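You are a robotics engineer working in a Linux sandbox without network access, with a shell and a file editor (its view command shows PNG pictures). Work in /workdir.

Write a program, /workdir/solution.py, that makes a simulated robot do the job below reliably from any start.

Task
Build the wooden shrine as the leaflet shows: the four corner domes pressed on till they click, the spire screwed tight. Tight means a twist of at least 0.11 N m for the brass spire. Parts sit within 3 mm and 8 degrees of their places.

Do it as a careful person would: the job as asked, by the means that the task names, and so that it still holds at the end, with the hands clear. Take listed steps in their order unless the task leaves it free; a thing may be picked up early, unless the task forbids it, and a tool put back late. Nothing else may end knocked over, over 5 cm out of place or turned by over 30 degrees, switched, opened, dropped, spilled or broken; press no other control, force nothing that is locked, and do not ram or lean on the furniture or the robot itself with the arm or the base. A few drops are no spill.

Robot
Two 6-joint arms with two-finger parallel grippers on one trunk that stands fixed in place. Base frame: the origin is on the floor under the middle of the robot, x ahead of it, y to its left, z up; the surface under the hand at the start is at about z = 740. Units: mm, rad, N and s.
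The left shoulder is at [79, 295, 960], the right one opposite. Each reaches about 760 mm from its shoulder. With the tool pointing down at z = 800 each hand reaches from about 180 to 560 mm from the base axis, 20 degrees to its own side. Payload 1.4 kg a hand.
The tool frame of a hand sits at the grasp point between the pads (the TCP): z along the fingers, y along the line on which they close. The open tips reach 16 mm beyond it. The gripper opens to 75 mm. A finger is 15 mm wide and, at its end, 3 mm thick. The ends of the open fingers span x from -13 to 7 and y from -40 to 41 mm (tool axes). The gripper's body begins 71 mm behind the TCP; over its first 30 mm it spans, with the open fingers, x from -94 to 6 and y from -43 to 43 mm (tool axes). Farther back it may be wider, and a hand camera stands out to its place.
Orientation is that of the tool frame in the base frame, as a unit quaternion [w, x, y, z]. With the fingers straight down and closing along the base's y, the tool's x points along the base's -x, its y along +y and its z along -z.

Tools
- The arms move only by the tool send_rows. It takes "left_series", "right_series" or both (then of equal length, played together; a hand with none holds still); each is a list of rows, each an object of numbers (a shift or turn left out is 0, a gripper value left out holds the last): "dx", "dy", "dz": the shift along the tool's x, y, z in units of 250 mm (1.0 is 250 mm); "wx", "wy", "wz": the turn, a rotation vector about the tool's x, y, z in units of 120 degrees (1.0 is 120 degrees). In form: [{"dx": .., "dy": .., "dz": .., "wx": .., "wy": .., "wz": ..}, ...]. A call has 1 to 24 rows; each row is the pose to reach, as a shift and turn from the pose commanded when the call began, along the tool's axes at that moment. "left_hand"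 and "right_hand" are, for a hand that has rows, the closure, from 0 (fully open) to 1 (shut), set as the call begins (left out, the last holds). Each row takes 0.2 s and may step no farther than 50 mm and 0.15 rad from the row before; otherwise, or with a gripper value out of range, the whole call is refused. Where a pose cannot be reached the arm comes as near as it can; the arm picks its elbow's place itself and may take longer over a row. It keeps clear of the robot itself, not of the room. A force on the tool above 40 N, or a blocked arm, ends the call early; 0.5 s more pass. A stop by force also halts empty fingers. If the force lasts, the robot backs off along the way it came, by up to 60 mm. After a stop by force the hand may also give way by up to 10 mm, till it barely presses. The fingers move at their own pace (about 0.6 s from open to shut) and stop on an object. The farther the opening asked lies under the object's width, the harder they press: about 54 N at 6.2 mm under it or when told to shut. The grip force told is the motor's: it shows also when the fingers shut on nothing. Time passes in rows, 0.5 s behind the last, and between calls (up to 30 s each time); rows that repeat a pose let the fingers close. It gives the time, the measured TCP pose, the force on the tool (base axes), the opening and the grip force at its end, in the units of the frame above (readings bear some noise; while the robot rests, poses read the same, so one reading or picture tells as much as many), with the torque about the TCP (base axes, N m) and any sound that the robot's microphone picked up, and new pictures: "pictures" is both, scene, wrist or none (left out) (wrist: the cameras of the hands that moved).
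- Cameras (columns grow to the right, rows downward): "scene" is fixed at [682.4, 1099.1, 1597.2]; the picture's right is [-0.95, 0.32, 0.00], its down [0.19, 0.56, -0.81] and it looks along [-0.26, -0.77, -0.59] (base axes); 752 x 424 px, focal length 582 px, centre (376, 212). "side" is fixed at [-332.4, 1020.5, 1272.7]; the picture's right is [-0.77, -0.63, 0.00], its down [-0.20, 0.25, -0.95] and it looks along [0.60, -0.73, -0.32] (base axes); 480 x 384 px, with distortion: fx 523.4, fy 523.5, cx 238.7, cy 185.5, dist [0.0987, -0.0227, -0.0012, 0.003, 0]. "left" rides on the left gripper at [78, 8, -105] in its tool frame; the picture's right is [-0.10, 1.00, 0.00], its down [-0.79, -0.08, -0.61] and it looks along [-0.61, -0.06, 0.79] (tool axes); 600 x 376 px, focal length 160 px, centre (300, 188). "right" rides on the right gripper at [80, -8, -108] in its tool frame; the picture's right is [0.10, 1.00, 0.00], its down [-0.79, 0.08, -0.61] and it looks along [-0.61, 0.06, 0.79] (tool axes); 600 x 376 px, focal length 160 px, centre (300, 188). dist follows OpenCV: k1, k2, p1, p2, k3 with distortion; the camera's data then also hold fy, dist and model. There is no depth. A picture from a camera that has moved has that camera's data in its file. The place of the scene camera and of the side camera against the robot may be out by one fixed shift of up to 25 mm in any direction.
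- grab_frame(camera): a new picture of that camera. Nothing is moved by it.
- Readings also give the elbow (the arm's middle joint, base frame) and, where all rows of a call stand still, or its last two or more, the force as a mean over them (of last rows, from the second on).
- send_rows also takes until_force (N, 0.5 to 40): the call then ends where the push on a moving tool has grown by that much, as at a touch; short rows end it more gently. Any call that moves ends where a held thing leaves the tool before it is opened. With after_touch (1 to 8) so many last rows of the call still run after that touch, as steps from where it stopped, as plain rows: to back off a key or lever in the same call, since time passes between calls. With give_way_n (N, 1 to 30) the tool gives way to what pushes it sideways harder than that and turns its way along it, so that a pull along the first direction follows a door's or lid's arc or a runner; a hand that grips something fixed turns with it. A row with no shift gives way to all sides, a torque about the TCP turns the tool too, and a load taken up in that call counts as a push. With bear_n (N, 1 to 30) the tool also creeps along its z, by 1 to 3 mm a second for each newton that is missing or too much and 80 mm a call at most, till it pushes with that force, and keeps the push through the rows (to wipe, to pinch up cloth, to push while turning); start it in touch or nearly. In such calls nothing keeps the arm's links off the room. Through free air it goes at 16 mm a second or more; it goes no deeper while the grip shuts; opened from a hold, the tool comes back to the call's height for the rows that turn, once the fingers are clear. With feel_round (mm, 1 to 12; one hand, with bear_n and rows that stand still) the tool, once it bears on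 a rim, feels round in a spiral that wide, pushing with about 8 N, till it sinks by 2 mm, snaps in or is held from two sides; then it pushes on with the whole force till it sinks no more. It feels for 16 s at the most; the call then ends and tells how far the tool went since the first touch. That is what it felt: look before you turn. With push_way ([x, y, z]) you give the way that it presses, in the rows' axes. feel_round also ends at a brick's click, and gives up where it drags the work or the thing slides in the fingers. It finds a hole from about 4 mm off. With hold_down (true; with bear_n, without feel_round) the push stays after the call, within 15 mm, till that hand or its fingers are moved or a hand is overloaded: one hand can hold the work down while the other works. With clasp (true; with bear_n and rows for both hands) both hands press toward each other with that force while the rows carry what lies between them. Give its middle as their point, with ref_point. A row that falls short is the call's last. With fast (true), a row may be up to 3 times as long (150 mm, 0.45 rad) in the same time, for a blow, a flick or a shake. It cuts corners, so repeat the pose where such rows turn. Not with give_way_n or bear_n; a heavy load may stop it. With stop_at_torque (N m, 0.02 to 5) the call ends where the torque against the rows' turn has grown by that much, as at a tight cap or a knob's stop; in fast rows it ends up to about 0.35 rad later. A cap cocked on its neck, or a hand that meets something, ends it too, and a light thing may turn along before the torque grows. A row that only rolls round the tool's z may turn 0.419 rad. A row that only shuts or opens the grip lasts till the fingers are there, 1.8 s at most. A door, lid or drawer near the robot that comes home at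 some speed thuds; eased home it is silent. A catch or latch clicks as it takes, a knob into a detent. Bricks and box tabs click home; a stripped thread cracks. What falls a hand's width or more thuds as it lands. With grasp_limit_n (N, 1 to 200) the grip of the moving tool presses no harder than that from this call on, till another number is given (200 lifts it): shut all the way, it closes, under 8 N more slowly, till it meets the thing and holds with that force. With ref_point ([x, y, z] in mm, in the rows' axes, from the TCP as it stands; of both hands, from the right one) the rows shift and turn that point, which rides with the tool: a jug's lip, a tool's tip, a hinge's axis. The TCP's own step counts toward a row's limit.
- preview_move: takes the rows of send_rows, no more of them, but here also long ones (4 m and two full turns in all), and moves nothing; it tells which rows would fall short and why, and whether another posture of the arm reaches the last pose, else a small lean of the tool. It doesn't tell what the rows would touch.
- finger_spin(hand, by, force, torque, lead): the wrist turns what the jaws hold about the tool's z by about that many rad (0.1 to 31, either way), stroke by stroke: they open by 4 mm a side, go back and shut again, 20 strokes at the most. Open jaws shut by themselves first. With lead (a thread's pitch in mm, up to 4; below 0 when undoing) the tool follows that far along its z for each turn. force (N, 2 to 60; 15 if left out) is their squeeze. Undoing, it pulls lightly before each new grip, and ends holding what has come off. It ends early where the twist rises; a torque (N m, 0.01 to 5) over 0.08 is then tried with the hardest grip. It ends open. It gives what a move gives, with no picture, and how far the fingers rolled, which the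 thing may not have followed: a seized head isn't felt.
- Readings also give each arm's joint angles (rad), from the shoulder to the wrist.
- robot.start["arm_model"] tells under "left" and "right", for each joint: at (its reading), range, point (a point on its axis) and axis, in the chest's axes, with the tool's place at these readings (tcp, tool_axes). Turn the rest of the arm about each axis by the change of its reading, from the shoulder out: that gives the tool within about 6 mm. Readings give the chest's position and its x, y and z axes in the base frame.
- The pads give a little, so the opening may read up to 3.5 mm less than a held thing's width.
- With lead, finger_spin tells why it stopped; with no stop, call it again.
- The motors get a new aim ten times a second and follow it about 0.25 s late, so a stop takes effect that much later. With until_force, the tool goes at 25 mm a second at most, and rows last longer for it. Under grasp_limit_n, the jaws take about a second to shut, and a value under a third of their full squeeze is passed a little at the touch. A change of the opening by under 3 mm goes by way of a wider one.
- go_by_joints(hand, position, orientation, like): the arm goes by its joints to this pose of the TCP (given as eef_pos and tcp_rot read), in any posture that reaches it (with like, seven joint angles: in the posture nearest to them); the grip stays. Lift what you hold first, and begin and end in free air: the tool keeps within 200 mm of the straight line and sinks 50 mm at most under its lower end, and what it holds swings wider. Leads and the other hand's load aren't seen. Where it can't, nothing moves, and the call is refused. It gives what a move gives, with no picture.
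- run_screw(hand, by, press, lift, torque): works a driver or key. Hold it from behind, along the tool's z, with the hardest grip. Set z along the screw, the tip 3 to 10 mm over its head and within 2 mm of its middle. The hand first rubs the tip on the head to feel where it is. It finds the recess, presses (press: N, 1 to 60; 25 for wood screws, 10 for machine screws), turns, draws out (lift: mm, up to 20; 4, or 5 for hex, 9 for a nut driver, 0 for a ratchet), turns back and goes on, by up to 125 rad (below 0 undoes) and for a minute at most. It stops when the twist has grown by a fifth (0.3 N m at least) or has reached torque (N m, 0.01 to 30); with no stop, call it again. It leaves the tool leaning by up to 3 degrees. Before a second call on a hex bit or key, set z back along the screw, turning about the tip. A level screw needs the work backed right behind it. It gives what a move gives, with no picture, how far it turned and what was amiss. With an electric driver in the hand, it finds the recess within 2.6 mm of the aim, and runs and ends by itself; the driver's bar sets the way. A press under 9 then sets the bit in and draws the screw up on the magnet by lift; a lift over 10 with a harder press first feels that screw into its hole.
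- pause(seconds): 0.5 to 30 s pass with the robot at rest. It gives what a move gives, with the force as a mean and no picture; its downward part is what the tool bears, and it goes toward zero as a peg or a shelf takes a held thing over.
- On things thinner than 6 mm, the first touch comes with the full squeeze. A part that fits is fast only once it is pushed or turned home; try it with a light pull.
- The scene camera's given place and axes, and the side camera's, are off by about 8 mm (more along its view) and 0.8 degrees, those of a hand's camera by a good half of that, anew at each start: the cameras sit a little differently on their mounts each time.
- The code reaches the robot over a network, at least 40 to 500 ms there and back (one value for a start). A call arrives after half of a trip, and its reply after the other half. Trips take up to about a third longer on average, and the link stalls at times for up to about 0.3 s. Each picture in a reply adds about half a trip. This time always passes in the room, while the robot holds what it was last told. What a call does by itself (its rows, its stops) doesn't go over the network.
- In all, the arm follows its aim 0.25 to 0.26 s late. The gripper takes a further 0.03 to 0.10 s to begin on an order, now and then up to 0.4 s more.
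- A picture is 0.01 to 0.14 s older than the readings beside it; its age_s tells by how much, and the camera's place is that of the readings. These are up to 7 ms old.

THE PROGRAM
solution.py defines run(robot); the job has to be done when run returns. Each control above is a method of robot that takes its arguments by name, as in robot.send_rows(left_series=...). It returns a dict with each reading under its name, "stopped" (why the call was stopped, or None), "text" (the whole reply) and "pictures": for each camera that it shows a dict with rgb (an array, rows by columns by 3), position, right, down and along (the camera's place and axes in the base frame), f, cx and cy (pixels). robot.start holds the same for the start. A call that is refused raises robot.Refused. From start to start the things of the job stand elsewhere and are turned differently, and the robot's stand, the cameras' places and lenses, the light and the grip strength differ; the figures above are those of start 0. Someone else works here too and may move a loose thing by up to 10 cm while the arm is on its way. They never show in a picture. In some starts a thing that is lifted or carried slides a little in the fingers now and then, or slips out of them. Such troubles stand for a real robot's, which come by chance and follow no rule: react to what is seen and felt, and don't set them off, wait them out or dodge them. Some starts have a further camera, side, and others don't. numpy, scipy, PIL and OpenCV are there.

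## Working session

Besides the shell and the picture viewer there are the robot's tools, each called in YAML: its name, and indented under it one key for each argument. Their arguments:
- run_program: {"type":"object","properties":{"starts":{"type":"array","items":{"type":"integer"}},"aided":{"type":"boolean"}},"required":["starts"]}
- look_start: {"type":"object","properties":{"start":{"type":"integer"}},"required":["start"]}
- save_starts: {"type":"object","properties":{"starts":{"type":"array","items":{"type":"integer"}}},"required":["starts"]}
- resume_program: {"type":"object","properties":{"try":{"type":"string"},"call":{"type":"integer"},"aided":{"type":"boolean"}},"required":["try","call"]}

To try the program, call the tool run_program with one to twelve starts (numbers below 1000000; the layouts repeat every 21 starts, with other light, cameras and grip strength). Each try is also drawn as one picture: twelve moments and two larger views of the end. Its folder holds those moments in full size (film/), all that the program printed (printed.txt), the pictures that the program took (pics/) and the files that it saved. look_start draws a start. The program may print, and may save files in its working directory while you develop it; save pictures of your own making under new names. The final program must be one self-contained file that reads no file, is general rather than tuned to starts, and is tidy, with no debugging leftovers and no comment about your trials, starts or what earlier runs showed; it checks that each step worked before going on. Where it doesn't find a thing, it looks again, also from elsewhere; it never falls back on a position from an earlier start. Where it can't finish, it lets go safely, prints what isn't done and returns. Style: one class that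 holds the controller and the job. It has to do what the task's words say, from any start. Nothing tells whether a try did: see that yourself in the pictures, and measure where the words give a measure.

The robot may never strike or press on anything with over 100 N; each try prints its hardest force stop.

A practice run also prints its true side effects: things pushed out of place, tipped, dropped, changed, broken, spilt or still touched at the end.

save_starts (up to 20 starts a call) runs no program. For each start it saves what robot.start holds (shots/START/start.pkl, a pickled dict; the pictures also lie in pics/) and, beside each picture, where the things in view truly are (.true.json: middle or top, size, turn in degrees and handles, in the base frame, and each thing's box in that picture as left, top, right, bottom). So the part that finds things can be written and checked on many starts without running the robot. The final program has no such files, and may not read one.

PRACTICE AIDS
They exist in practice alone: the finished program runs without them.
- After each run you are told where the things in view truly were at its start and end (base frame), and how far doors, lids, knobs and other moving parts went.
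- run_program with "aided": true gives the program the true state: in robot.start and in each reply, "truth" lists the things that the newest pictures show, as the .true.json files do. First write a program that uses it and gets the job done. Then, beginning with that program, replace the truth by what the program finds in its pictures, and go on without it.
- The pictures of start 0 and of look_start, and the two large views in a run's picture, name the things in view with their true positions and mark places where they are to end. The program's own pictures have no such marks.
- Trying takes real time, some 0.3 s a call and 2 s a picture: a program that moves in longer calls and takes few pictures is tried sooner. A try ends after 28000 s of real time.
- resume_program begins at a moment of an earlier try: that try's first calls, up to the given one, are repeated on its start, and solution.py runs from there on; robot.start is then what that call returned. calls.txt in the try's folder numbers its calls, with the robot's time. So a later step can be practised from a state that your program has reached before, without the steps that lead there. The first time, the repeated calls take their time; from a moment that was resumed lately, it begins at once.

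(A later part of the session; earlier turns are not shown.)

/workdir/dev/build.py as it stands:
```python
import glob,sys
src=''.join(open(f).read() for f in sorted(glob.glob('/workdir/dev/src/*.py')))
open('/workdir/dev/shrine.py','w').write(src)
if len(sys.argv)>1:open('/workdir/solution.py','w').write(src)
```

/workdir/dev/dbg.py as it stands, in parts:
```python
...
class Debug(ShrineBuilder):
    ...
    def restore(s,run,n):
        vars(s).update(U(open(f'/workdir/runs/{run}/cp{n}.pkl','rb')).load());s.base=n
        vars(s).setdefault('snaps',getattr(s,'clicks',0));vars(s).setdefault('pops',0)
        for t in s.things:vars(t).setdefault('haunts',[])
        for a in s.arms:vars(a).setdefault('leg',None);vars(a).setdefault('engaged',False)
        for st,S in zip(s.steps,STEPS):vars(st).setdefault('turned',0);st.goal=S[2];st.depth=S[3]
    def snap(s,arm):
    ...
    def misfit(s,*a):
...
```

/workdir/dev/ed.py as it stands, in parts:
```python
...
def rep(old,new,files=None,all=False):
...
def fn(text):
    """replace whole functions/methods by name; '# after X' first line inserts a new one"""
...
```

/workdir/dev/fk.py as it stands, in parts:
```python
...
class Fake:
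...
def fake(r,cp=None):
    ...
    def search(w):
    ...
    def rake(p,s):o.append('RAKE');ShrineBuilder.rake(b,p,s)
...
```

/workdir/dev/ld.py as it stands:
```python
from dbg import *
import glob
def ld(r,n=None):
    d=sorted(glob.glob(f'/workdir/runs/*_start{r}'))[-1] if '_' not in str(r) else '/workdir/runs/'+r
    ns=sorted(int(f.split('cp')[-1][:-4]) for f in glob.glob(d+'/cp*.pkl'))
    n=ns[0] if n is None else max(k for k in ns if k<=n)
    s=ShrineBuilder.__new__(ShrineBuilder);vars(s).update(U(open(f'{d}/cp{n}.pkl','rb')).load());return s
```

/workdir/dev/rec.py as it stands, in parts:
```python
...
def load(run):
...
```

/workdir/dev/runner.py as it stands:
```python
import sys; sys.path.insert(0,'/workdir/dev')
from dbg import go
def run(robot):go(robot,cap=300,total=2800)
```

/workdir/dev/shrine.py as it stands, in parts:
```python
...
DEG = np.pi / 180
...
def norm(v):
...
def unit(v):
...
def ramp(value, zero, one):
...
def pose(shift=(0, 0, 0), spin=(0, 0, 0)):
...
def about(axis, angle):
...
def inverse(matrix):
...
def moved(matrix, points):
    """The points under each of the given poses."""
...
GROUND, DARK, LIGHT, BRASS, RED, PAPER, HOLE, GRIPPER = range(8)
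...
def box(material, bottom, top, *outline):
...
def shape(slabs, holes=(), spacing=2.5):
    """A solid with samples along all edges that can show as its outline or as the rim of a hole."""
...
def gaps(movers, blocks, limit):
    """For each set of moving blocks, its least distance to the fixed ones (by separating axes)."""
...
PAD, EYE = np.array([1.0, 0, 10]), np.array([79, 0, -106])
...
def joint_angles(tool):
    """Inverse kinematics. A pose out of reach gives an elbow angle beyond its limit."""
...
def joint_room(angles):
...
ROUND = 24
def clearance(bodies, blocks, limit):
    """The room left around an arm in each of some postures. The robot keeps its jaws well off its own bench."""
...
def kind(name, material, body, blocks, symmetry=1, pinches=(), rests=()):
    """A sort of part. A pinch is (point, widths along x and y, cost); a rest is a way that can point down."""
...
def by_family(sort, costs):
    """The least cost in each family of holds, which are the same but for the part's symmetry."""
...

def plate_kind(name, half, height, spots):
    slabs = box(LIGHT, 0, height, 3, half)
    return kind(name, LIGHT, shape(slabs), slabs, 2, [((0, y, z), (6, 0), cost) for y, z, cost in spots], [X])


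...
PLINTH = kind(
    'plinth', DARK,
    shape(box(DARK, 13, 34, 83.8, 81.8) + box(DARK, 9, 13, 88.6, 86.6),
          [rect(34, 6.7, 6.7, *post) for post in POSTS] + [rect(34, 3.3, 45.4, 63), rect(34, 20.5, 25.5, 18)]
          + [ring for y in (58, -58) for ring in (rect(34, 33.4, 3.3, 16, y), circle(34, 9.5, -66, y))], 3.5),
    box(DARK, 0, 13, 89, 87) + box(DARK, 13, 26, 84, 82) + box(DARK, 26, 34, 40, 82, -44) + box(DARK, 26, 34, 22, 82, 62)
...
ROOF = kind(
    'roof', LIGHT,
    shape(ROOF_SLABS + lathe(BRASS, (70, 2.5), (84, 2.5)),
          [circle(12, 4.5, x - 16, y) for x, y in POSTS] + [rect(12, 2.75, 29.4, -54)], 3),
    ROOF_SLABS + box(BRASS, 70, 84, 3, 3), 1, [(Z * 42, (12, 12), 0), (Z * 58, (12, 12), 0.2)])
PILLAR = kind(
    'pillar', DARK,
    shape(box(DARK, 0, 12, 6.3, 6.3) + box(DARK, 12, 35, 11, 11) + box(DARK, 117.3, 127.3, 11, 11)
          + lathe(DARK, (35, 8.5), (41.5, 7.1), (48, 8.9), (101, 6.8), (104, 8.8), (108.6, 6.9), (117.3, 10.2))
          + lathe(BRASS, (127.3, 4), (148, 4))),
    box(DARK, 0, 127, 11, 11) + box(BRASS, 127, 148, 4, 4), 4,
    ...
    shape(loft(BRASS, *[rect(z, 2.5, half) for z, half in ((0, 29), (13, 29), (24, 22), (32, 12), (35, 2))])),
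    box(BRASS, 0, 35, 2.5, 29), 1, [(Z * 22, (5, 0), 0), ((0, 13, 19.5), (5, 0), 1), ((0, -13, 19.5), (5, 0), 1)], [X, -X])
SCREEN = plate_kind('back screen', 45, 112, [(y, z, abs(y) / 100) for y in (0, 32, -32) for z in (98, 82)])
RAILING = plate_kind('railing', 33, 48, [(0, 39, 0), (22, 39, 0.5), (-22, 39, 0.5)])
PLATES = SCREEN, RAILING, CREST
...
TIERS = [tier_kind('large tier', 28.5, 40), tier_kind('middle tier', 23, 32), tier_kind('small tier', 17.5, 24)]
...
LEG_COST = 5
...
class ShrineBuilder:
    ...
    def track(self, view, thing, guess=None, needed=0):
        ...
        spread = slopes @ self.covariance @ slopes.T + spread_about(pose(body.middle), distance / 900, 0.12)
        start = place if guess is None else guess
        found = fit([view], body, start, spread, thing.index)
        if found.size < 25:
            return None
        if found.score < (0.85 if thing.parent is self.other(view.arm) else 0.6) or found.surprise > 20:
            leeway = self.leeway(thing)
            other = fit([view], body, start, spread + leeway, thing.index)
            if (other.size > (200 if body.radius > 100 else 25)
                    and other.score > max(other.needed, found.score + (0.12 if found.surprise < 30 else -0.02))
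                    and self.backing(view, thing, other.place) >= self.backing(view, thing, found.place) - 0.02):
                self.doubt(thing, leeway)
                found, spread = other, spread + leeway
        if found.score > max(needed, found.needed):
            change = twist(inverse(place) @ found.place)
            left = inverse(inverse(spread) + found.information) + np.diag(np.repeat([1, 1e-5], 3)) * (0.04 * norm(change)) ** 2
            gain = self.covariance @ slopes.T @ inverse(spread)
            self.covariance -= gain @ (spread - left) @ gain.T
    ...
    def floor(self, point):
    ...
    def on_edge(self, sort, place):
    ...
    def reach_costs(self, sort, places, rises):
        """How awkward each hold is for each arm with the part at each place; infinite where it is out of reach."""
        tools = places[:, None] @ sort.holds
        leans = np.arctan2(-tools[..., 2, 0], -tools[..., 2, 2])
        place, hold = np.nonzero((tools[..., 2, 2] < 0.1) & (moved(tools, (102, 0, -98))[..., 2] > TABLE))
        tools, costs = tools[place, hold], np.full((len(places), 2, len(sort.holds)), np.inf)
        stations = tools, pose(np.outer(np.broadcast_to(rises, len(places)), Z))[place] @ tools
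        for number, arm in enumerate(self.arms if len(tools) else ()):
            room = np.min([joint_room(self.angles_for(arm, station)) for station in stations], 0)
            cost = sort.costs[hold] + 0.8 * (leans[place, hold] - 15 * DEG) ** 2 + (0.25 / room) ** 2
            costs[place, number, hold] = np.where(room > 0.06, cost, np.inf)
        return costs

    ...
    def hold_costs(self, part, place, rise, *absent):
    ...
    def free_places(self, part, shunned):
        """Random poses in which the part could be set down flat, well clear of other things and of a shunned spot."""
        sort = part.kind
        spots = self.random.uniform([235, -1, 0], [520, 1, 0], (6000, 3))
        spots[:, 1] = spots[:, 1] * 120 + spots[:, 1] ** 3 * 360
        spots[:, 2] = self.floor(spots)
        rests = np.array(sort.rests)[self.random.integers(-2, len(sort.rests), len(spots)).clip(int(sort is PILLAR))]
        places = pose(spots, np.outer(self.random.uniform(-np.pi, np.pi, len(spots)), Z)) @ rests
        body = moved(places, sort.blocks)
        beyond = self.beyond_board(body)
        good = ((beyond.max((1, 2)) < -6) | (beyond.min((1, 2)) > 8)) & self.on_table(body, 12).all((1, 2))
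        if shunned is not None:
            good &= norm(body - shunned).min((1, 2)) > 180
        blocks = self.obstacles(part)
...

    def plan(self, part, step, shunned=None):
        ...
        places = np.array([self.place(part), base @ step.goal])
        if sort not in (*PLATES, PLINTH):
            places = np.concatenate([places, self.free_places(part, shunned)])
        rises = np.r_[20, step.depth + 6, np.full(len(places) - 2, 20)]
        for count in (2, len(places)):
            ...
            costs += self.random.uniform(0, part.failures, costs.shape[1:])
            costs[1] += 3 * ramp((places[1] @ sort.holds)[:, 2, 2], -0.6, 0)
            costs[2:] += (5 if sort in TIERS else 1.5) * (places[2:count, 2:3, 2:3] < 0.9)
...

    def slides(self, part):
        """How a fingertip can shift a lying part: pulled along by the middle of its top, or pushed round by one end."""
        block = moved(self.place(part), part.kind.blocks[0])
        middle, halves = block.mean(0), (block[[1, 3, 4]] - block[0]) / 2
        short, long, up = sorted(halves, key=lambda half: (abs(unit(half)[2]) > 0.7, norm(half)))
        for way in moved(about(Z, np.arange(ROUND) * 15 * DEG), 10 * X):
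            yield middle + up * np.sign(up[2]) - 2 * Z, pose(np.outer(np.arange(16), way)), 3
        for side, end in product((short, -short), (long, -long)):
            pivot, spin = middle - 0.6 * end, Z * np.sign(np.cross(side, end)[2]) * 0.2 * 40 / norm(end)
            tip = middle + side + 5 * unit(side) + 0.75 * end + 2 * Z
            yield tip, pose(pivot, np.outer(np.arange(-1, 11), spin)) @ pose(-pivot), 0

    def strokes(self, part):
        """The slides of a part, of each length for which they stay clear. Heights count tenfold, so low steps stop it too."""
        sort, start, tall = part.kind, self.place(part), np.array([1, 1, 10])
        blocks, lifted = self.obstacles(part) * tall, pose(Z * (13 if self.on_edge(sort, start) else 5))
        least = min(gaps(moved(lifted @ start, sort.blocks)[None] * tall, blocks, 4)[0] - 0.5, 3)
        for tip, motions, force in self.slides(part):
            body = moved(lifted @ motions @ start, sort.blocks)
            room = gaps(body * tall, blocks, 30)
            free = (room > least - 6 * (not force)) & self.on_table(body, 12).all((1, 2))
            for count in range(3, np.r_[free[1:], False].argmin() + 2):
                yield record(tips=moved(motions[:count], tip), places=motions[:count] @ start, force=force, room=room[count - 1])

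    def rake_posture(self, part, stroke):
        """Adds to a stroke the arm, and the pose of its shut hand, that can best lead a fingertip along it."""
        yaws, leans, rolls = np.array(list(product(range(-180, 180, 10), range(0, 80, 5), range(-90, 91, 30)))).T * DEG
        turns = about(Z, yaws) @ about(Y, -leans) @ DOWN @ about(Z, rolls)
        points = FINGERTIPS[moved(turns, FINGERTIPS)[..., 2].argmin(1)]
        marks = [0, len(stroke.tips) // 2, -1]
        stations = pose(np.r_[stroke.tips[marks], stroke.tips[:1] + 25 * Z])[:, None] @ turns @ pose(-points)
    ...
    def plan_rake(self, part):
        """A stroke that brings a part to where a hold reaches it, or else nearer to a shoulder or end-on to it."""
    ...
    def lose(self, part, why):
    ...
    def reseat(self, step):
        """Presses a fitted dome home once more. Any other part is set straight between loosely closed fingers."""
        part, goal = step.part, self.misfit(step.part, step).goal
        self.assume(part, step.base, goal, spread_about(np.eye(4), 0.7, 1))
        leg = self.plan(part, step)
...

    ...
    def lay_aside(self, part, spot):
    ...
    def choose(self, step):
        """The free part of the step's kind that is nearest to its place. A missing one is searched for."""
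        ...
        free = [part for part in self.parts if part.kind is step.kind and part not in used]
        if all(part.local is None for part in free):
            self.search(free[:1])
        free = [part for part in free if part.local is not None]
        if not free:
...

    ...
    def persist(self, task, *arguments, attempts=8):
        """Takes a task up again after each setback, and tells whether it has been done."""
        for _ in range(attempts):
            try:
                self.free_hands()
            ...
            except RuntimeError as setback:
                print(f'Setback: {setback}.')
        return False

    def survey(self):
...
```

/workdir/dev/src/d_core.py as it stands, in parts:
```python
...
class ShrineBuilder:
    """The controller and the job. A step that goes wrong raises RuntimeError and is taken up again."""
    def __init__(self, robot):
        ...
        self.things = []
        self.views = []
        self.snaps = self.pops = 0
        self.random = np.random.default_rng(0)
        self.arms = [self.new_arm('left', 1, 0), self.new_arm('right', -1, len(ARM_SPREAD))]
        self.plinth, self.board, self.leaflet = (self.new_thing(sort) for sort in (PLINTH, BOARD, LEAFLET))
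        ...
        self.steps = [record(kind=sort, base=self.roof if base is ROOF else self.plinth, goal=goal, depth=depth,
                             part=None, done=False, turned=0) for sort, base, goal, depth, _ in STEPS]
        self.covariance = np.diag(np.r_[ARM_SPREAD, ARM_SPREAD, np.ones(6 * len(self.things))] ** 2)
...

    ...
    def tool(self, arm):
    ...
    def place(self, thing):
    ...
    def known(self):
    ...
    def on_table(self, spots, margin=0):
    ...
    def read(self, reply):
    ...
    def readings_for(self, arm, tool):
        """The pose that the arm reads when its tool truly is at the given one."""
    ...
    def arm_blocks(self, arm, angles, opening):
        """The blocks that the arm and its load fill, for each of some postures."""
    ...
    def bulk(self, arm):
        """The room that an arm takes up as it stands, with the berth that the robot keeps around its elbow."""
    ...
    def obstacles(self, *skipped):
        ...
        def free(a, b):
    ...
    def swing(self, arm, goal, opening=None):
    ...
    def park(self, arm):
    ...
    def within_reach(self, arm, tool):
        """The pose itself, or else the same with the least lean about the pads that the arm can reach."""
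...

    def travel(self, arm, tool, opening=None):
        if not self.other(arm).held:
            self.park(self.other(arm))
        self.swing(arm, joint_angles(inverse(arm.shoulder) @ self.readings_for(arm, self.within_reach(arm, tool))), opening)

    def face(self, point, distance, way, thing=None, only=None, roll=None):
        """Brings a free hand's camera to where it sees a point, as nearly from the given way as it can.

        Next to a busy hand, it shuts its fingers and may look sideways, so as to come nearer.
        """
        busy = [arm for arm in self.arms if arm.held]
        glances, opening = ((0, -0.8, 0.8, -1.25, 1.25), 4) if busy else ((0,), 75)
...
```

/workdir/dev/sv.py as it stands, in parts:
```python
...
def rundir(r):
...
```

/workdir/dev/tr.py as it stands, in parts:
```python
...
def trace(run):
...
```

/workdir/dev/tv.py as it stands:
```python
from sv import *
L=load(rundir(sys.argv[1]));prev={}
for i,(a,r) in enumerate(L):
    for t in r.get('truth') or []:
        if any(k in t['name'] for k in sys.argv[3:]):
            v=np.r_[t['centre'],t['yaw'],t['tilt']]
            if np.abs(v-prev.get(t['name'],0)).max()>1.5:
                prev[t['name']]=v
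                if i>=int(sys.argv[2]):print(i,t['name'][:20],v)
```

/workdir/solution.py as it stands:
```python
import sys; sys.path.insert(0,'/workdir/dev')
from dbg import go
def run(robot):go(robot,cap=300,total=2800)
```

```bash
cd /workdir/dev; cat > e1.py <<'E'
from ed import *
rep('''    return kind(name, LIGHT, shape(slabs), slabs, 2, [((0, y, z), (6, 0), cost) for y, z, cost in spots], [X])
''','''    pinches = [((0, y, z), (6, 0), cost) for y, z, cost in spots] + edge_pinches(2 * half, height - 12) * (half < 36)
    return kind(name, LIGHT, shape(slabs), slabs, 2, pinches, [X])
''')
rep('''def plate_kind(''','''def edge_pinches(width, height):
    """The pinches across a plate that has fallen flat."""
    return [((x, 0, height), (0, width), 5) for x in (6, -6)]


def plate_kind(''')
rep('''    box(BRASS, 0, 35, 2.5, 29), 1, [(Z * 22, (5, 0), 0), ((0, 13, 19.5), (5, 0), 1), ((0, -13, 19.5), (5, 0), 1)], [X, -X])''',
'''    box(BRASS, 0, 35, 2.5, 29), 1,
    [(Z * 22, (5, 0), 0), ((0, 13, 19.5), (5, 0), 1), ((0, -13, 19.5), (5, 0), 1)] + edge_pinches(58, 17), [X, -X])''')
rep(".clip(int(sort is PILLAR))]",".clip(int(sort in (PILLAR, *PLATES)))]")
rep("        if sort not in (*PLATES, PLINTH):\n            places","        if sort is not PLINTH and not (sort in PLATES and part.parent):\n            places")
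fn('''
    def slides(self, part):
        """How a fingertip can shift a lying part: pushed at a side or round by one end, or pulled by the hole in its top."""
        block = moved(self.place(part), part.kind.blocks[0])
        middle, halves = block.mean(0), (block[[1, 3, 4]] - block[0]) / 2
        short, long, up = sorted(halves, key=lambda half: (abs(unit(half)[2]) > 0.7, norm(half)))
        for way in moved(about(Z, np.arange(ROUND) * 15 * DEG), 10 * X) if part.kind in TIERS else ():
            yield middle + up * np.sign(up[2]) - 2 * Z, pose(np.outer(np.arange(16), way)), 3
        for side in short, -short, long, -long:
            yield middle + side + 5 * unit(side) + Z, pose(np.outer(np.arange(-1, 7), -10 * unit(side * [1, 1, 0]))), 0
        for side, end in product((short, -short), (long, -long)):
            pivot, spin = middle - 0.6 * end, Z * np.sign(np.cross(side, end)[2]) * 8 / norm(end)
            tip = middle + side + 5 * unit(side) + 0.75 * end + Z
            yield tip, pose(pivot, np.outer(np.arange(-1, 2 / norm(spin)), spin)) @ pose(-pivot), 0
@@
    def make_room(self, part):
        """Brings a part within reach, by laying aside the fewest parts that are in the way or else by shifting it."""
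        spot = self.middle(part)
        others = [other for other in self.parts if other is not part and other.local is not None
                  and other.parent in (None, self.board) and other.kind not in PLATES]
        others = sorted(others, key=lambda other: norm(self.middle(other) - spot))[:5]
        group = min((group for count in range(5) for group in combinations(others, count)),
                    key=lambda group: self.hold_costs(part, self.place(part), 20, *group).min() + LEG_COST * len(group))
        if len(group) != 1 and part.parent is None and (stroke := self.plan_rake(part)):
            return self.rake(part, stroke)
        if not group:
            self.lose(part, 'is out of reach')
        for other in group:
            self.lay_aside(other, spot)
''')
E
python3 e1.py; python3 build.py; cat > dr.py <<'E'
"""dr.py STARTS [steps=..]: can randomly dropped parts be fitted (fake robot)?"""
from fk import *
rng=np.random.default_rng(1);opt=dict(a.split('=') for a in sys.argv if '=' in a);which=eval(opt.get('steps','0,2,3,4,7,9,11,14,15,17,18,19')+',')
for r in [a for a in sys.argv[1:] if a.isdigit()]:
    d='/workdir/runs/'+rundir(r);o=[];seen=set()
    for l in open(d+'/out.txt'):
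        w=l.split()
        if w[1:3]==['==','step'] and int(w[3]) in which and w[3] not in seen:
            seen.add(w[3]);res=''
            for k in range(int(opt.get('n',3))):
                s=fake(r,int(w[0]));st=s.steps[int(w[3])];p=s.choose(st)
                a,b=s.middle(p),(s.place(st.base)@st.goal)[:3,3]
                for _ in range(200):
                    q=a+unit((b-a)*[1,1,0])*rng.uniform(0,120)+rng.normal(0,50 if p.kind.symmetry==ROUND else 35,3);q[2]=s.floor(q)
                    T=pose(q,Z*rng.uniform(-3.14,3.14))@p.kind.rests[rng.integers(p.kind in(PILLAR,*PLATES) or p.kind.symmetry==ROUND,len(p.kind.rests))]
                    B=moved(pose(10*Z if s.on_edge(p.kind,T) else 1*Z)@T,p.kind.blocks)
                    if s.on_table(q,10) and not s.on_edge(p.kind,T) and gaps(B[None]+3*Z,s.obstacles(p),2)[0]>0:break
                p.parent,p.local=None,T
                ok=s.persist(s.do_step,st,attempts=3);k=s.o.count('RAKE')
                res+=(str(k) if k else '.') if ok else f'[{q[0]:.0f},{q[1]:.0f} r{k} {s.o[-1][-14:]}]'
            o.append(p.kind.name[:3]+res)
    print(r,*o,flush=True)
E
(timeout 560 python3 dr.py 66 69 75 steps=2,3,7,9,19 > o1 2>&1 &  timeout 560 python3 dr.py 68 73 82 steps=2,3,7,9,19 > o2 2>&1; wait); cat o1 o2
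```

```text
66 rai[345,-304 r21 not sit right.][558,-301 r4  out of reach.][450,-274 r0  out of reach.] rai..1 pil.1. pil1.1 cre.11
```

```bash
cd /workdir/dev; cat > t4.py <<'E'
from ld import *
for r in ('66','68','69','73','75','82','81'):
  d=sorted(glob.glob(f'/workdir/runs/*_start{r}'))[-1];o=[]
  for l in open(d+'/out.txt'):
    w=l.split()
    if w[1:3]==['==','step'] and int(w[3]) in(2,3,19):
        s=ld(r,int(w[0]));st=s.steps[int(w[3])];p=s.choose(st);G=s.place(st.base)@st.goal;k=p.kind
        F=pose((400,-200,749),np.outer(np.arange(24)*15*DEG,Z))@k.rests[1]
        fl=np.isfinite(by_family(k,s.reach_costs(k,F,20))).any((0,1))
        for c in s.reach_costs(k,G[None],16)[0],s.hold_costs(p,G,16):
            ok=np.isfinite(c).any(0)&(k.widths>10)
            ln=sorted(set(np.round(np.degrees(np.arctan2(k.holds[ok,0,2],-k.holds[ok,2,2]))).astype(int).tolist()))
            o.append(f'{w[3]}:{ln[:1]+ln[-1:]}{int((fl[k.families]&ok).sum())}')
  print(r,*o)
E
python3 t4.py
```

```text
66 2:[-70, 70]22 2:[]0 3:[-70, 80]27 3:[0, 60]4 19:[10, 90]18 19:[20, 90]9
68 2:[30, 70]10 2:[]0 3:[-70, 70]26 3:[50, 70]5 19:[10, 90]23 19:[10, 90]14
69 2:[-70, 80]33 2:[-60, 0]3 3:[-70, 70]31 3:[0, 50]1 19:[0, 90]18 19:[20, 90]11
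73 2:[-80, 70]35 2:[-60, 0]2 3:[-70, 70]28 3:[50, 50]1 19:[0, 90]18 19:[20, 90]11
75 2:[-70, 80]35 2:[-10, 0]0 3:[-70, 70]32 3:[0, 50]1 19:[0, 90]19 19:[20, 90]12
82 2:[-80, 70]32 2:[-40, 0]0 3:[-70, 70]27 3:[20, 50]1 19:[10, 90]18 19:[20, 90]16
81 2:[-70, 70]30 2:[0, 0]0 3:[-70, 80]33 3:[0, 50]1 19:[0, 90]18 19:[20, 90]9
```

```bash
cd /workdir/dev; cat > e1.py <<'E'
from ed import *
rep(".clip(int(sort in (PILLAR, *PLATES)))]",".clip(int(sort is PILLAR))]")
E
python3 e1.py; python3 build.py; sed -i 's/attempts=3/attempts=1/; s/o.append(p.kind.name\[:3\]+res)/print(r,p.kind.name[:3]+res,end=" ",flush=True)/; s/    print(r,\*o,flush=True)/    print()/' dr.py
(timeout 560 python3 dr.py 66 69 75 steps=2,3,7,9,19 > o1 2>&1 &  timeout 560 python3 dr.py 68 73 82 steps=2,3,7,9,19 > o2 2>&1; wait); cat o1; echo; cat o2
```

```text
66 rai... 66 rai..1 66 pil.1. 66 pil1.1 66 cre.1[548,-310 r1 y for the arm.] 
69 rai..1 69 rai... 69 pil... 69 pil.11 69 cre[542,-274 r6 not sit right.].[426,-275 r7 not sit right.] 
75 rai[305,-343 r1 y for the arm.].. 75 rai1.. 75 pil1.. 75 pil..1 75 cre.[373,-288 r0 y for the arm.]. 

68 rai[434,-116 r0  out of reach.].. 68 rai... 68 pil... 68 pil.11 68 cre.[507,-145 r0  out of reach.][507,-144 r0  out of reach.] 
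73 rai... 73 rai.1. 73 pil[489,-131 r0 y for the arm.][466,-218 r0 y for the arm.][426,-82 r0 y for the arm.] 73 pil... 73 cre[394,-91 r0  out of reach.].2 
82 rai... 82 rai.[365,-242 r1 y for the arm.]1 82 pil1[630,-269 r0  out of reach.]1 82 pil... 82 cre2.1 
```

```bash
cd /workdir/dev; grep -n -B2 -A1 "RAISED" ../runs/031_start73/out.txt | cut -c1-140; cat > t5.py <<'E'
from fk import *
def why(s,arm,goal,opening):
    names=['bench']*2+[t.kind.name for t in s.known() if t.parent not in s.arms for b in t.kind.blocks]
    B=np.concatenate([s.obstacles(),s.bulk(s.other(arm))]);names+=['x']*(len(s.obstacles())-len(names))+['other']*20
    for q in arm.angles,goal:
        body=s.arm_blocks(arm,q[None],opening)
        G=np.array([[gaps(body[:,[i]],B[[j]],30)[0] for j in range(len(B))] for i in range(body.shape[1])])
        print('  ',arm.name,q/DEG,'room %.2f'%joint_room(q),'cl %.1f'%clearance(body,B,40)[0],[f'{i}{names[j]}:{G[i,j]:.0f}' for i,j in sorted(np.argwhere(G<20),key=lambda a:G[tuple(a)])[:6]])
old=ShrineBuilder.route
def route(s,*a):
    try:return old(s,*a)
    except RuntimeError:
        print('ROUTE',[f.name for f in traceback.extract_stack()][-7:-2]);why(s,*a);raise
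ShrineBuilder.route=route
if __name__=='__main__':exec(open('dr.py').read())
E
(timeout 400 python3 t5.py 73 steps=7 n=1 > o1 2>&1 & timeout 400 python3 t5.py 75 66 steps=2,19 n=4 > o2 2>&1; wait); cat o1; cat o2 | cut -c1-220 | head -40
```

```text
297-333 == step 6 pillar cpu 119 clock 680.30
298-333 plan pillar6 -> <right w22 c8.2 last=True [63. 58. 22.] y0 t0.0 lean40>
299:333 RAISED no free way for the arm.
300-333 plan pillar6 -> <right w22 c9.0 last=True [63. 58. 22.] y0 t0.0 lean40>
301:333 RAISED no free way for the arm.
302-333 plan pillar6 -> <right w22 c9.5 last=True [63. 58. 22.] y90 t0.0 lean50>
303:333 RAISED no free way for the arm.
304-333 plan pillar6 -> <right w22 c9.2 last=True [63. 58. 22.] y-90 t0.0 lean40>
305:333 RAISED no free way for the arm.
306-333 plan pillar6 -> <right w22 c9.4 last=True [63. 58. 22.] y-90 t0.0 lean40>
307:333 RAISED no free way for the arm.
308-333 plan pillar6 -> <right w22 c9.3 last=True [63. 58. 22.] y0 t0.0 lean40>
309:333 RAISED no free way for the arm.
310-333 plan pillar6 -> <right w22 c9.8 last=True [63. 58. 22.] y-0 t0.0 lean50>
311:333 RAISED no free way for the arm.
312-333 plan pillar6 -> <right w22 c11.3 last=True [63. 58. 22.] y-90 t0.0 lean40>
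313:333 RAISED no free way for the arm.
314-333 == step 7 pillar cpu 126 clock 680.30
315-333 plan pillar6 -> <right w22 c7.9 last=True [ 63. -58.  22.] y0 t0.0 lean40>
316:333 RAISED no free way for the arm.
317-333 plan pillar6 -> <right w22 c7.6 last=True [ 63. -58.  22.] y-0 t0.0 lean20>
318:333 RAISED no free way for the arm.
319-333 plan pillar6 -> <right w22 c8.2 last=True [ 63. -58.  22.] y0 t0.0 lean30>
320:333 RAISED no free way for the arm.
321-333 plan pillar6 -> <right w22 c8.7 last=True [ 63. -58.  22.] y-0 t0.0 lean40>
322:333 RAISED no free way for the arm.
323-333 plan pillar6 -> <right w22 c10.0 last=True [ 63. -58.  22.] y0 t0.0 lean30>
324:333 RAISED no free way for the arm.
325-333 plan pillar6 -> <right w22 c9.0 last=True [ 63. -58.  22.] y0 t0.0 lean30>
326:333 RAISED no free way for the arm.
327-333 plan pillar6 -> <right w22 c8.2 last=True [ 63. -58.  22.] y-0 t0.0 lean30>
328:333 RAISED no free way for the arm.
329-333 plan pillar6 -> <right w22 c7.4 last=True [ 63. -58.  22.] y-0 t0.0 lean30>
330:333 RAISED no free way for the arm.
331-333 == step 8 pillar cpu 132 clock 680.30
332-333 plan pillar6 -> <right w22 c11.3 last=True [-31.  58.  22.] y-0 t0.0 lean50>
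333:333 RAISED no free way for the arm.
334-333 plan pillar6 -> <right w22 c6.4 last=True [-31.  58.  22.] y0 t0.0 lean30>
335:333 RAISED no free way for the arm.
336-333 plan pillar6 -> <right w22 c6.6 last=True [-31.  58.  22.] y0 t0.0 lean40>
337:333 RAISED no free way for the arm.
338-333 plan pillar6 -> <right w22 c8.5 last=True [-31.  58.  22.] y0 t0.0 lean40>
339:333 RAISED no free way for the arm.
340-333 plan pillar6 -> <right w22 c9.9 last=True [-31.  58.  22.] y-0 t0.0 lean50>
--
589-711 plan small tier17 -> <left w35 c10.3 last=True [ 0.  0. 52.] y0 t0.0 lean30>
590-714 look l plin:0.00/0.0/0.0 roof:0.00/0.0/0.0 smal:0.87/0.8/0.1
591:716 RAISED the arm falls short.
592-718 plan small tier17 -> <left w35 c10.5 last=True [ 0.  0. 52.] y-0 t0.0 lean30>
593-720 look l plin:0.00/0.0/0.0 roof:0.00/0.0/0.0 smal:0.89/0.2/0.2
594:722 RAISED the arm falls short.
595-724 plan small tier17 -> <left w35 c11.7 last=True [ 0.  0. 52.] y0 t0.0 lean30>
596-726 look l plin:0.00/0.0/0.0 roof:0.00/0.0/0.0 smal:0.88/0.2/0.1
597:728 RAISED the arm falls short.
598-730 plan small tier17 -> <left w35 c11.6 last=True [-0. -0. 52.] y-0 t0.0 lean30>
599-732 look l plin:0.00/0.0/0.0 roof:0.00/0.0/0.0 smal:0.86/0.2/0.1
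600:734 RAISED the arm falls short.
601-736 plan small tier17 -> <left w35 c12.4 last=True [-0. -0. 52.] y-180 t0.0 lean30>
ROUTE ['take', 'take', 'approach', 'travel', 'park']
   left [-70.4  44.8  -6.3 -35.   38.5 -79.4] room 0.58 cl 7.7 ['1other:8', '1other:17']
   left [17.2 -8.6 -2.9 -8.6  0.   0. ] room 0.11 cl 40.0 []
73 pil[526,-95 r0 y for the arm.] 
75 rai.... 75 cre1..[501,-278 r0  out of reach.] 
66 rai..1. 66 cre.13. 
```

```bash
cd /workdir/dev; cat > t4.py <<'E'
from sv import *
L=load(rundir(sys.argv[1]))
for i in sys.argv[2:]:print(i,[l[:330] for l in L[int(i)][1]['text'].splitlines() if 'reach' in l or 'stop' in l])
E
cp t4.py tx.py; python3 tx.py 73 716 722; python3 tr.py 73 713 716;  python3 tr.py 73 737 743; python3 lg.py 73 736 790 | grep "plan\|RAISED"; grep "register small" ../runs/031_start73/out.txt
```

```text
716 []
722 []
713 13 [269.3 368.2 817.8] [-1.2 -1.8 -1.3] lag [-0.6  0.   0.3 -0.   0.4  0.9] F [-3.2 -1.5  0.6] 
715 4 [271.8 372.2 807.7] [  6.4  12.  -30.9] lag [  3.1  11.4   1.3 -13.4  -1.1  -2.5] F [-0.1 -0.3  0.8] 
737 10 [297.1 412.2 811. ] [ 0.3  1.7 -0.4] lag [ 0.2  0.5 -0.7  0.5  0.1 -0.3] F [-5.3 -3.9  1.7] 
739 4 [284.4 397.9 772.8] [-0.2 -1.9 -1.6] lag [-0.1  0.3  0.2 -0.3 -0.4  0.2] F [1.5 2.9 0.3] 
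741 1 [283.5 394.2 766.7] [-0.7 -1.6 -1.4] lag [-0.1  0.1  0.4 -0.4 -0.3 -0.1] F [-0.7 -0.2  0.5] 
742 2 [283.5 393.7 766.8] [-0.7 -1.1 -1.5] lag [-0.   0.1  0.4 -0.5 -0.2 -0.2] F [1.8 1.3 0.6] 
743 2 [284.4 395.3 789.7] [ 1.2 -1.1  3. ] lag [-0.3 -0.6  0.   0.3 -0.   0.1] F [ 4.4  1.9 -4.4] 
736 plan small tier17 -> <left w35 c12.4 last=True [-0. -0. 52.] y-180 t0.0 lean30>
767 plan spire18 -> <left w26 c6.3 last=True [ 0.  0. 75.] y75 t0.0 lean30>
73 register small tier17 [272.3 370.8 750.6] y141 t0.2 -> None
```

```bash
cd /workdir/dev; python3 tx.py 73 715 721; cat fs.py; cat > t4.py <<'E'
from tr import *
from ld import ld
s=ld('73',711)
for i,n,a,r,A,R in trace('73'):
    if i in(715,721,727,733,741):
        arm=s.arms[0]
        for T in A,R:
            q=joint_angles(inverse(arm.shoulder)@T);b=s.arm_blocks(arm,q[None],47)
            print(i,q/DEG,[round(gaps(b[:,[k]],BENCH,60)[0]) for k in range(10)],norm(moved(T,(-44,0,-166))-arm.shoulder[:3,3]).round())
E
python3 t4.py
```

```text
715 ["left hand out of reach, approached as far as the arm can: row 2 (row 2: the arm would meet the robot's body; short by 12.0 mm and 0.0 rad)"]
721 ["left hand out of reach, approached as far as the arm can: row 1 (row 1: the arm would meet the robot's body; short by 5.0 mm and 0.0 rad)"]
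"""fs.py NNN: calls that fell short"""
from tr import *
import re
for d in glob.glob(f'/workdir/runs/{sys.argv[1]}_*'):
    s=d.split('/')[-1];b=None
    for i,n,a,r,A,R in trace(s):
        if 'out of reach' in r['text'] and i<960:
            from ld import ld
            b=b or ld(s);b.read(r)
            for arm in b.arms:arm.held=None
            B=[b.arm_blocks(arm,arm.angles[None],arm.opening)[0] for arm in b.arms]
            G=np.array([[gaps(x[None,None],y[None],150)[0] for y in B[1]] for x in B[0]])
            print(s[9:],i,n,re.search(r'\(row[^)]*\)',r['text'])[0][:90],'gap %.0f'%G.min(),np.array(np.unravel_index(G.argmin(),G.shape)))
715 [ 12.8   2.6  69.7 -97.4  19.9  33.4] [60, 60, 60, 60, 52, 24, 60, 60, 60, 60] 196.0
715 [  9.6  -8.7  68.4 -84.   21.1  36. ] [60, 60, 60, 60, 45, 16, 60, 60, 60, 60] 186.0
721 [ 12.7   2.5  69.8 -97.5  19.9  33.3] [60, 60, 60, 60, 52, 24, 60, 60, 60, 60] 196.0
721 [  8.7 -10.   69.  -83.2  21.7  37.8] [60, 60, 60, 60, 43, 15, 60, 59, 60, 60] 183.0
727 [ 12.6   2.5  69.9 -97.5  20.   33.4] [60, 60, 60, 60, 52, 23, 60, 60, 60, 60] 195.0
727 [  8.5  -9.   68.7 -83.8  21.5  37.3] [60, 60, 60, 60, 44, 16, 60, 60, 60, 60] 185.0
733 [ 12.6   2.4  70.  -97.5  20.1  33.5] [60, 60, 60, 60, 52, 23, 60, 60, 60, 60] 195.0
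733 [  8.5  -9.9  68.8 -83.   21.8  37.6] [60, 60, 60, 60, 44, 15, 60, 60, 60, 60] 183.0
741 [ 31.   47.   13.6 -33.1  -7.9  16.8] [60, 60, 60, 60, 60, 60, 60, 60, 60, 60] 358.0
741 [ 31.1  46.9  13.2 -32.7  -7.7  16.8] [60, 60, 60, 60, 60, 60, 60, 60, 60, 60] 359.0
```

```bash
cd /workdir/dev; cat > e1.py <<'E'
from ed import *
rep('''        self.views = []
        self.snaps = self.pops = 0
''','''        self.views = []
        self.snags = []
        self.snaps = self.pops = 0
''')
rep('''            costs[place, number, hold] = np.where(room > 0.06, cost, np.inf)
''','''            cost += sum(3 * ramp(norm(moved(tools, EYE) - snag), 120, 30) for snag in self.snags)
            costs[place, number, hold] = np.where(room > 0.06, cost, np.inf)
''')
rep('''        """Takes a task up again after each setback, and tells whether it has been done."""
        for _ in range(attempts):
''','''        """Takes a task up again after each setback, shunning the hand's pose at it. Tells whether it has been done."""
        self.snags = []
        for _ in range(attempts):
''')
rep('''                print(f'Setback: {setback}.')
''','''                print(f'Setback: {setback}.')
                self.snags += [moved(self.tool(arm), EYE) for arm in self.arms if arm.engaged]
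''')
fn('''
    def travel(self, arm, tool, opening=None):
        """Parks the idle arm and goes to a pose. If this arm bars the other's way, it is drawn in first."""
        if not self.other(arm).held:
            try:
                self.park(self.other(arm))
            except RuntimeError:
                self.park(arm)
                self.park(self.other(arm))
        self.swing(arm, joint_angles(inverse(arm.shoulder) @ self.readings_for(arm, self.within_reach(arm, tool))), opening)
''')
rep("vars(s).setdefault('pops',0)","vars(s).setdefault('pops',0);s.snags=[]",['dbg.py'])
rep(".load());return s",".load());s.snags=[];return s",['ld.py'])
E
python3 e1.py; python3 build.py; python3 t5.py 73 steps=7 n=1; python3 lg.py 64 455 640 | grep -v "^[0-9]* [lr] " | cut -c1-170 | head -30
```

```text
ROUTE ['take', 'take', 'approach', 'travel', 'park']
   left [-70.4  44.8  -6.3 -35.   38.5 -79.4] room 0.58 cl 7.7 ['1other:8', '1other:17']
   left [17.2 -8.6 -2.9 -8.6  0.   0. ] room 0.11 cl 40.0 []
73 pil. 
456 register roof10 [516.3  79.3 749. ] y-97 t0.0 -> None
457 plan roof10 -> <right w12 c7.0 last=True [ 16.   0. 149.] y-0 t0.0 lean50>
483 stir roof True 1.1,-1.7,27.7 -0.7,-0.6,14.5 -0.1,-1.6,4.0 0.4,0.8,1.7
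485 above 0.4 True
488 above 1.0 True
490 above 0.5 True
490 == step 11 dome cpu 127 clock 853.40
490 plan dome14 -> <right w23 c6.9 last=True [47. 58. 12.] y-75 t0.0 lean30>
515 heard: snap
515 stir dome True 1.9,-0.0,15.8 -1.3,0.1,1.9 2.1,-0.3,0.8
518 above 1.1 True
520 above 0.6 True
520 == step 12 dome cpu 130 clock 893.50
520 plan dome13 -> <right w23 c19.2 last=False [ 317.2 -225.3  762.9] y92 t103.0 lean27>
536 register dome13 [ 318.6 -224.   764.4] y92 t103.0 -> None
537 plan dome13 -> <right w23 c9.6 last=True [ 47. -58.  12.] y45 t0.0 lean80>
572 stir dome False 0.6,2.2,14.8 3.8,1.5,10.7 ~0.6,-1.1,3.9 4.4,0.5,4.6 ~1.1,-2.5,3.7 3.1,0.5,4.5 ~3.1,1.9,4.8 4.0,0.3,5.3 ~-0.7,-1.8,3.9 2.8,0.6,4.5 ~2.8,2.1,4.8 5.3,-0.
572 above 5.1 False
598 stir dome False -1.2,2.3,12.8 0.0,1.3,6.0 ~-1.5,-0.5,3.9 1.6,-0.3,3.8 ~1.2,1.8,3.8 3.3,-0.6,4.4 ~-0.8,-1.4,3.1 1.4,1.0,3.8 ~0.5,1.0,4.0 3.1,-0.1,4.3 ~-1.0,-3.0,3.0 1.
598 above 3.7 False
618 stir dome False -0.1,2.0,14.3 3.0,1.3,11.0 ~0.3,1.4,4.7 2.0,1.7,5.0 ~-0.1,0.1,4.4 2.4,2.0,5.5 ~1.5,1.9,5.6 3.9,1.4,6.0 ~-1.2,-0.6,5.4 2.9,1.0,5.7 ~1.1,1.7,5.4 3.4,0.9
618 above 5.9 False
632 stir dome False 1.1,2.7,15.7 3.5,2.8,12.4 ~5.1,3.5,12.4 ~-1.0,-1.9,8.0 ~2.2,0.6,7.4 ~-0.3,-0.3,8.0 ~0.4,0.8,7.0
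632 above 7.1 False
634 RAISED the dome does not go in.
```

```bash
cd /workdir/dev; python3 lg.py 64 520 575 | grep "^[0-9]* [lr] " | cut -c1-100; grep "register dome13" ../runs/031_start64/out.txt;python3 lg.py 64 634 730 | grep -v "^[0-9]* [lr] " | cut -c1-70; python3 sv.py 64 523-552 on=13 r=35 s=2.5 k=8
```

```text
520 r pl00/0.0/0.0 ro65/0.6/0.2 do77/0.3/0.2
523 r pl62/1.1/0.1 ro00/0.0/0.0 do69/0.5/0.1
525 r pl73/1.3/0.2 ro00/0.0/0.0 do78/0.9/0.1
529 r pl71/0.3/0.0 ro00/0.0/0.0 do75/0.4/0.9
531 r pl69/0.9/0.2 ro00/0.0/0.0 do78/4.7/6.0
537 r pl75/0.4/0.0 ro00/0.0/0.0 do57/1.0/2.2
540 r pl72/0.6/0.1 ro00/0.0/0.0 do56/0.4/1.3
542 r pl80/0.8/0.2 ro00/0.0/0.0 do57/0.6/0.4
546 r pl76/0.4/0.1 ro00/0.0/0.0 do73/1.2/19.9
549 l pl00/0.0/0.0 ro79/0.6/0.2 do89/1.1/2.2
550 r pl24/0.0/0.0 ro49/0.0/0.0 do82/0.3/0.8
554 l pl00/0.0/0.0 ro77/0.0/0.1 do92/0.4/0.6
555 r pl36/0.0/0.0 ro71/8.6/5.8 do83/0.2/0.3
557 l pl00/0.0/0.0 ro75/7.6/5.5 do83/0.9/0.6
558 r pl43/1.2/0.2 ro67/13.5/9.4 do82/0.1/0.6
560 l pl00/0.0/0.0 ro18/0.0/0.0 do96/0.4/0.3
561 r pl41/0.0/0.0 ro31/0.0/0.0 do80/0.1/0.1
574 r pl47/0.7/0.2 ro30/0.0/0.0 do80/0.1/0.1
575 l pl00/0.0/0.0 ro17/0.0/0.0 do98/0.8/0.2
78 register dome13 [ 268.1 -282.9  756.2] y10 t123.3 -> None
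536 register dome13 [ 318.6 -224.   764.4] y92 t103.0 -> None
644 register dome13 [ 322.8 -224.8  764.4] y90 t103.0 -> None
634 RAISED the dome does not go in.
644 register dome13 [ 322.8 -224.8  764.4] y90 t103.0 -> None
645 plan dome13 -> <right w23 c8.4 last=True [ 47. -58.  12.] y75 t0.0
669 stir dome False 0.2,4.8,12.8 2.1,1.9,12.4 ~1.0,5.4,12.1 ~0.0,0.7,1
669 above 12.4 False
683 stir dome False -0.2,3.8,13.8 1.2,2.6,12.8 ~1.0,2.2,12.2 ~-0.7,2.4
683 above 7.4 False
697 stir dome False -0.1,3.7,12.6 1.7,2.7,12.8 ~1.0,0.9,11.6 ~0.7,3.5,
697 above 11.5 False
711 stir dome False -1.0,4.6,14.2 1.7,2.7,12.8 ~2.3,4.8,12.5 ~-1.1,1.0
711 above 11.7 False
713 RAISED the dome does not go in.
718 FAIL out of time
718 == end cpu 151 clock 1193.70
```

View /workdir/v/a.png

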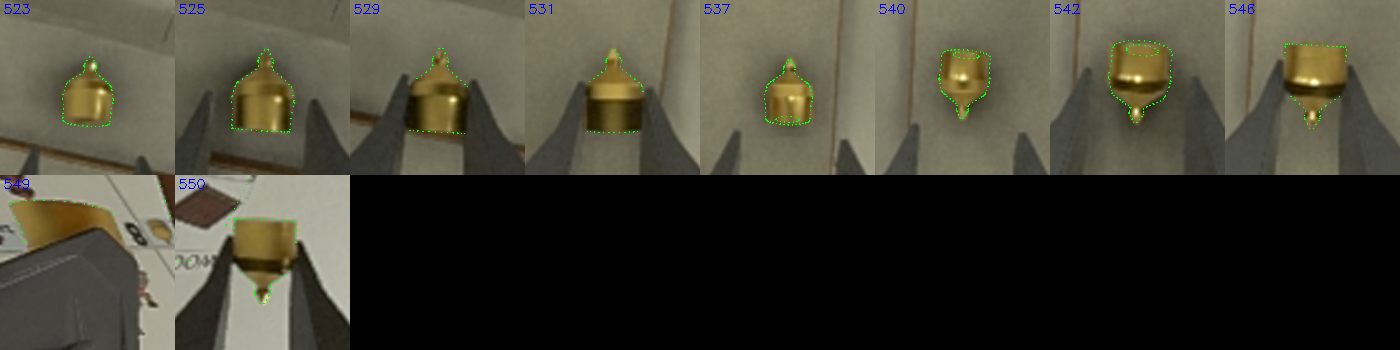

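```bash
cd /workdir/dev; python3 tv.py 64 487 roof plinth | head -12; python3 sv.py 64 555 558 s=1.2 c=0,0,600,300
```

```text
562 shrine roof [ 497. -109.  940.   91.    0.]
569 shrine roof [ 495. -110.  940.   90.    0.]
570 shrine roof [ 497. -109.  940.   92.    0.]
573 shrine roof [ 496. -110.  940.   90.    0.]
592 shrine roof [ 498. -109.  940.   91.    0.]
593 shrine roof [ 496. -110.  940.   90.    0.]
596 shrine roof [ 497. -109.  940.   92.    0.]
597 shrine roof [ 495. -110.  940.   90.    0.]
598 shrine roof [ 497. -110.  940.   91.    0.]
599 shrine roof [ 495. -110.  940.   90.    0.]
608 shrine roof [ 497. -109.  940.   91.    0.]
609 shrine roof [ 496. -107.  940.   91.    0.]
```

View /workdir/v/a.png

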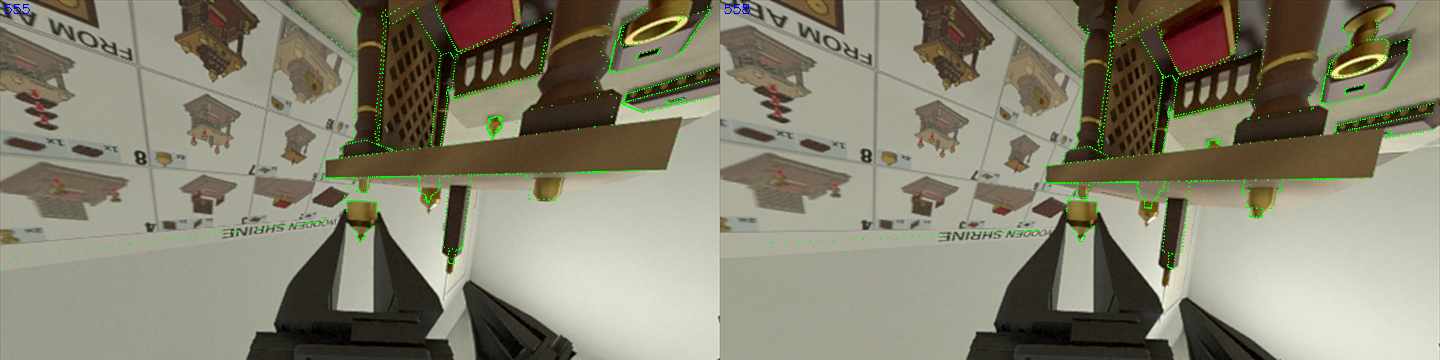

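```bash
cd /workdir/dev; cat > e1.py <<'E'
from ed import *
rep("            if (other.size > (200 if body.radius > 100 else 25)\n","            if (other.size > 25 and (body.radius < 100 or other.size > 200 and other.surprise < 18)\n")
rep("costs[1] += 3 * ramp((places[1] @ sort.holds)[:, 2, 2], -0.6, 0)","costs[1] += (7 if sort.symmetry == ROUND else 3) * ramp((places[1] @ sort.holds)[:, 2, 2], -0.55, 0)")
rep("        rests = np.array(sort.rests)[self.random.integers(-2, len(sort.rests), len(spots)).clip(int(sort is PILLAR))]\n",
"""        steady = 2 if sort.symmetry == ROUND else len(sort.rests)
        rests = np.array(sort.rests)[self.random.integers(-1, steady, len(spots)).clip(int(sort is PILLAR))]
""")
E
python3 e1.py; python3 build.py; python3 -c "
from shrine import *
print(ROOF.shape.radius,SCREEN.shape.radius)"; cat rec.py | head -50; cat sm.py
```

```text
111.07204868912791 71.9027120489902
import pickle,cv2,numpy as np,time
class Recorder:
    def __init__(s,robot):
        s.r=robot;s.start=robot.start;s.Refused=robot.Refused;s.f=open('log.pkl','wb');s.n=0;s.put({},robot.start);s.last=robot.start
    def put(s,a,r):
        r=dict(r);r['pictures']={k:{**p,'rgb':cv2.imencode('.png',np.asarray(p['rgb']),[cv2.IMWRITE_PNG_COMPRESSION,1])[1]} for k,p in (r.get('pictures') or {}).items()}
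        pickle.dump((a,r),s.f);s.f.flush()
    def send_rows(s,**a):
        if s.last['clock']>getattr(s,'limit',1e9):raise TimeoutError('out of time')
        s.last=r=s.r.send_rows(**a);s.n+=1;s.put(a,r);return r
    def grab_frame(s,**a):
        s.n+=1;r=s.r.grab_frame(**a);s.put(a,{**s.last,**r});return r
def load(run):
    f=open(f'/workdir/runs/{run}/log.pkl','rb');out=[]
    try:
        while 1:out.append(pickle.load(f))
    except (EOFError,pickle.UnpicklingError):return out
def dec(r):
    r=dict(r);r['pictures']={k:{**p,'rgb':cv2.imdecode(p['rgb'],1)} for k,p in r['pictures'].items()};return r
class Replay:
    class Refused(Exception):pass
    def __init__(s,run):s.log=load(run);s.n=0;s.start=s.last=dec(s.log[0][1])
    def send_rows(s,**a):
        s.n+=1
        if s.n>=len(s.log):raise SystemExit('log ends')
        b,r=s.log[s.n]
        if set(a)!=set(b):raise SystemExit(f'diverged at {s.n} {set(a)} {set(b)}')
        s.last=dec(r);return s.last
    grab_frame=send_rows
def _gbj(s,**a):
    s.last=r=s.r.go_by_joints(**a);s.n+=1;s.put(a,r);return r
Recorder.go_by_joints=_gbj;Replay.go_by_joints=Replay.send_rows
"""sm.py NNN [starts]: summary of a batch"""
import sys,re,glob
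for d in sorted(glob.glob(f'/workdir/runs/{sys.argv[1]}_*'),key=lambda d:int(d.split('start')[-1])):
    if len(sys.argv)>2 and d.split('start')[-1] not in sys.argv[2:]:continue
    o=[];last=None
    for l in open(d+'/out.txt'):
        w=l.split()
        if len(w)<2:continue
        if w[1]=='stir':o.append(w[2][:2]+str(l.count('~'))+('!' if 'False' in l else ''))
        elif 'RAISED' in l and w[1]=='RAISED' or w[1] in('FAIL',) or 'Error' in l:
            m=l.split('RAISED')[-1].strip().replace('the ','')[:60]
            if m!=last:o.append(f'[{w[0]} {m}]')
            last=m
        elif w[1]=='==':
            last=None
            if w[2] in('surveyed','end'):o.append('T'+w[-1][:-3])
        elif w[1]=='heard:':o.append(''.join(x[0].upper() for x in w[2:]))
        elif w[1] in('plan_rake','OK'):o.append(w[1])
        elif w[1]=='screw':o.append('screw'+w[2])
        elif w[1]=='plan' and 'last=False' in l:o.append('+')
    print(d.split('start')[-1]+':',*o)
```

```bash
cd /workdir/dev; cat > e1.py <<'E'
from ed import *
rep('''        part, goal = step.part, self.misfit(step.part, step).goal
''','''        if step.part.parent is not step.base:
            raise RuntimeError(f'the {step.kind.name} has left its place')
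        part, goal = step.part, self.misfit(step.part, step).goal
''')
rep('''        if all(part.local is None for part in free):
            self.search(free[:1])
''','''        if all(part.local is None for part in free) and step.searches < 2:
            step.searches += 1
            self.search(free[:1])
''')
rep("part=None, done=False, turned=0)","part=None, done=False, turned=0, searches=0)")
rep("vars(st).setdefault('turned',0);","vars(st).setdefault('turned',0);vars(st).setdefault('searches',0);",['dbg.py'])
E
python3 e1.py; python3 build.py; (python3 fk.py 78 64 73 > o1 2>&1 & python3 fk.py 32 69 83 > o2 2>&1; wait); cat o1 o2; cp runner.py ../solution.py; rm -rf src_032; cp -r src src_032; df -h /workdir | tail -1
```

```text
78 88s clock 796 R84 sea:12+ dom:12+ sma:12+ pli:6 [-42.   0.]-24 lam:17+ RAKE RAKE RAKE lar:19+ e is built.
64 37s clock 718 R0 pil:22+ roo:13+ dom:21+ e is built.
73 47s clock 717 R0 pil:25+ lam:22+ pil:11 dom:11 RAKE e is built.
32 47s clock 744 R40 pli:6 [0. 0.]-12 roo:13+ dom:21+ RAKE spi:19+ e is built.
69 57s clock 758 R0 RAKE dom:18+ lar:14+ RAKE mid:14+ e is built.
83 34s clock 680 R2 lam:11 RAKE RAKE lar:17+ e is built.
/dev/vda        252G   14G   69G  17% /
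```

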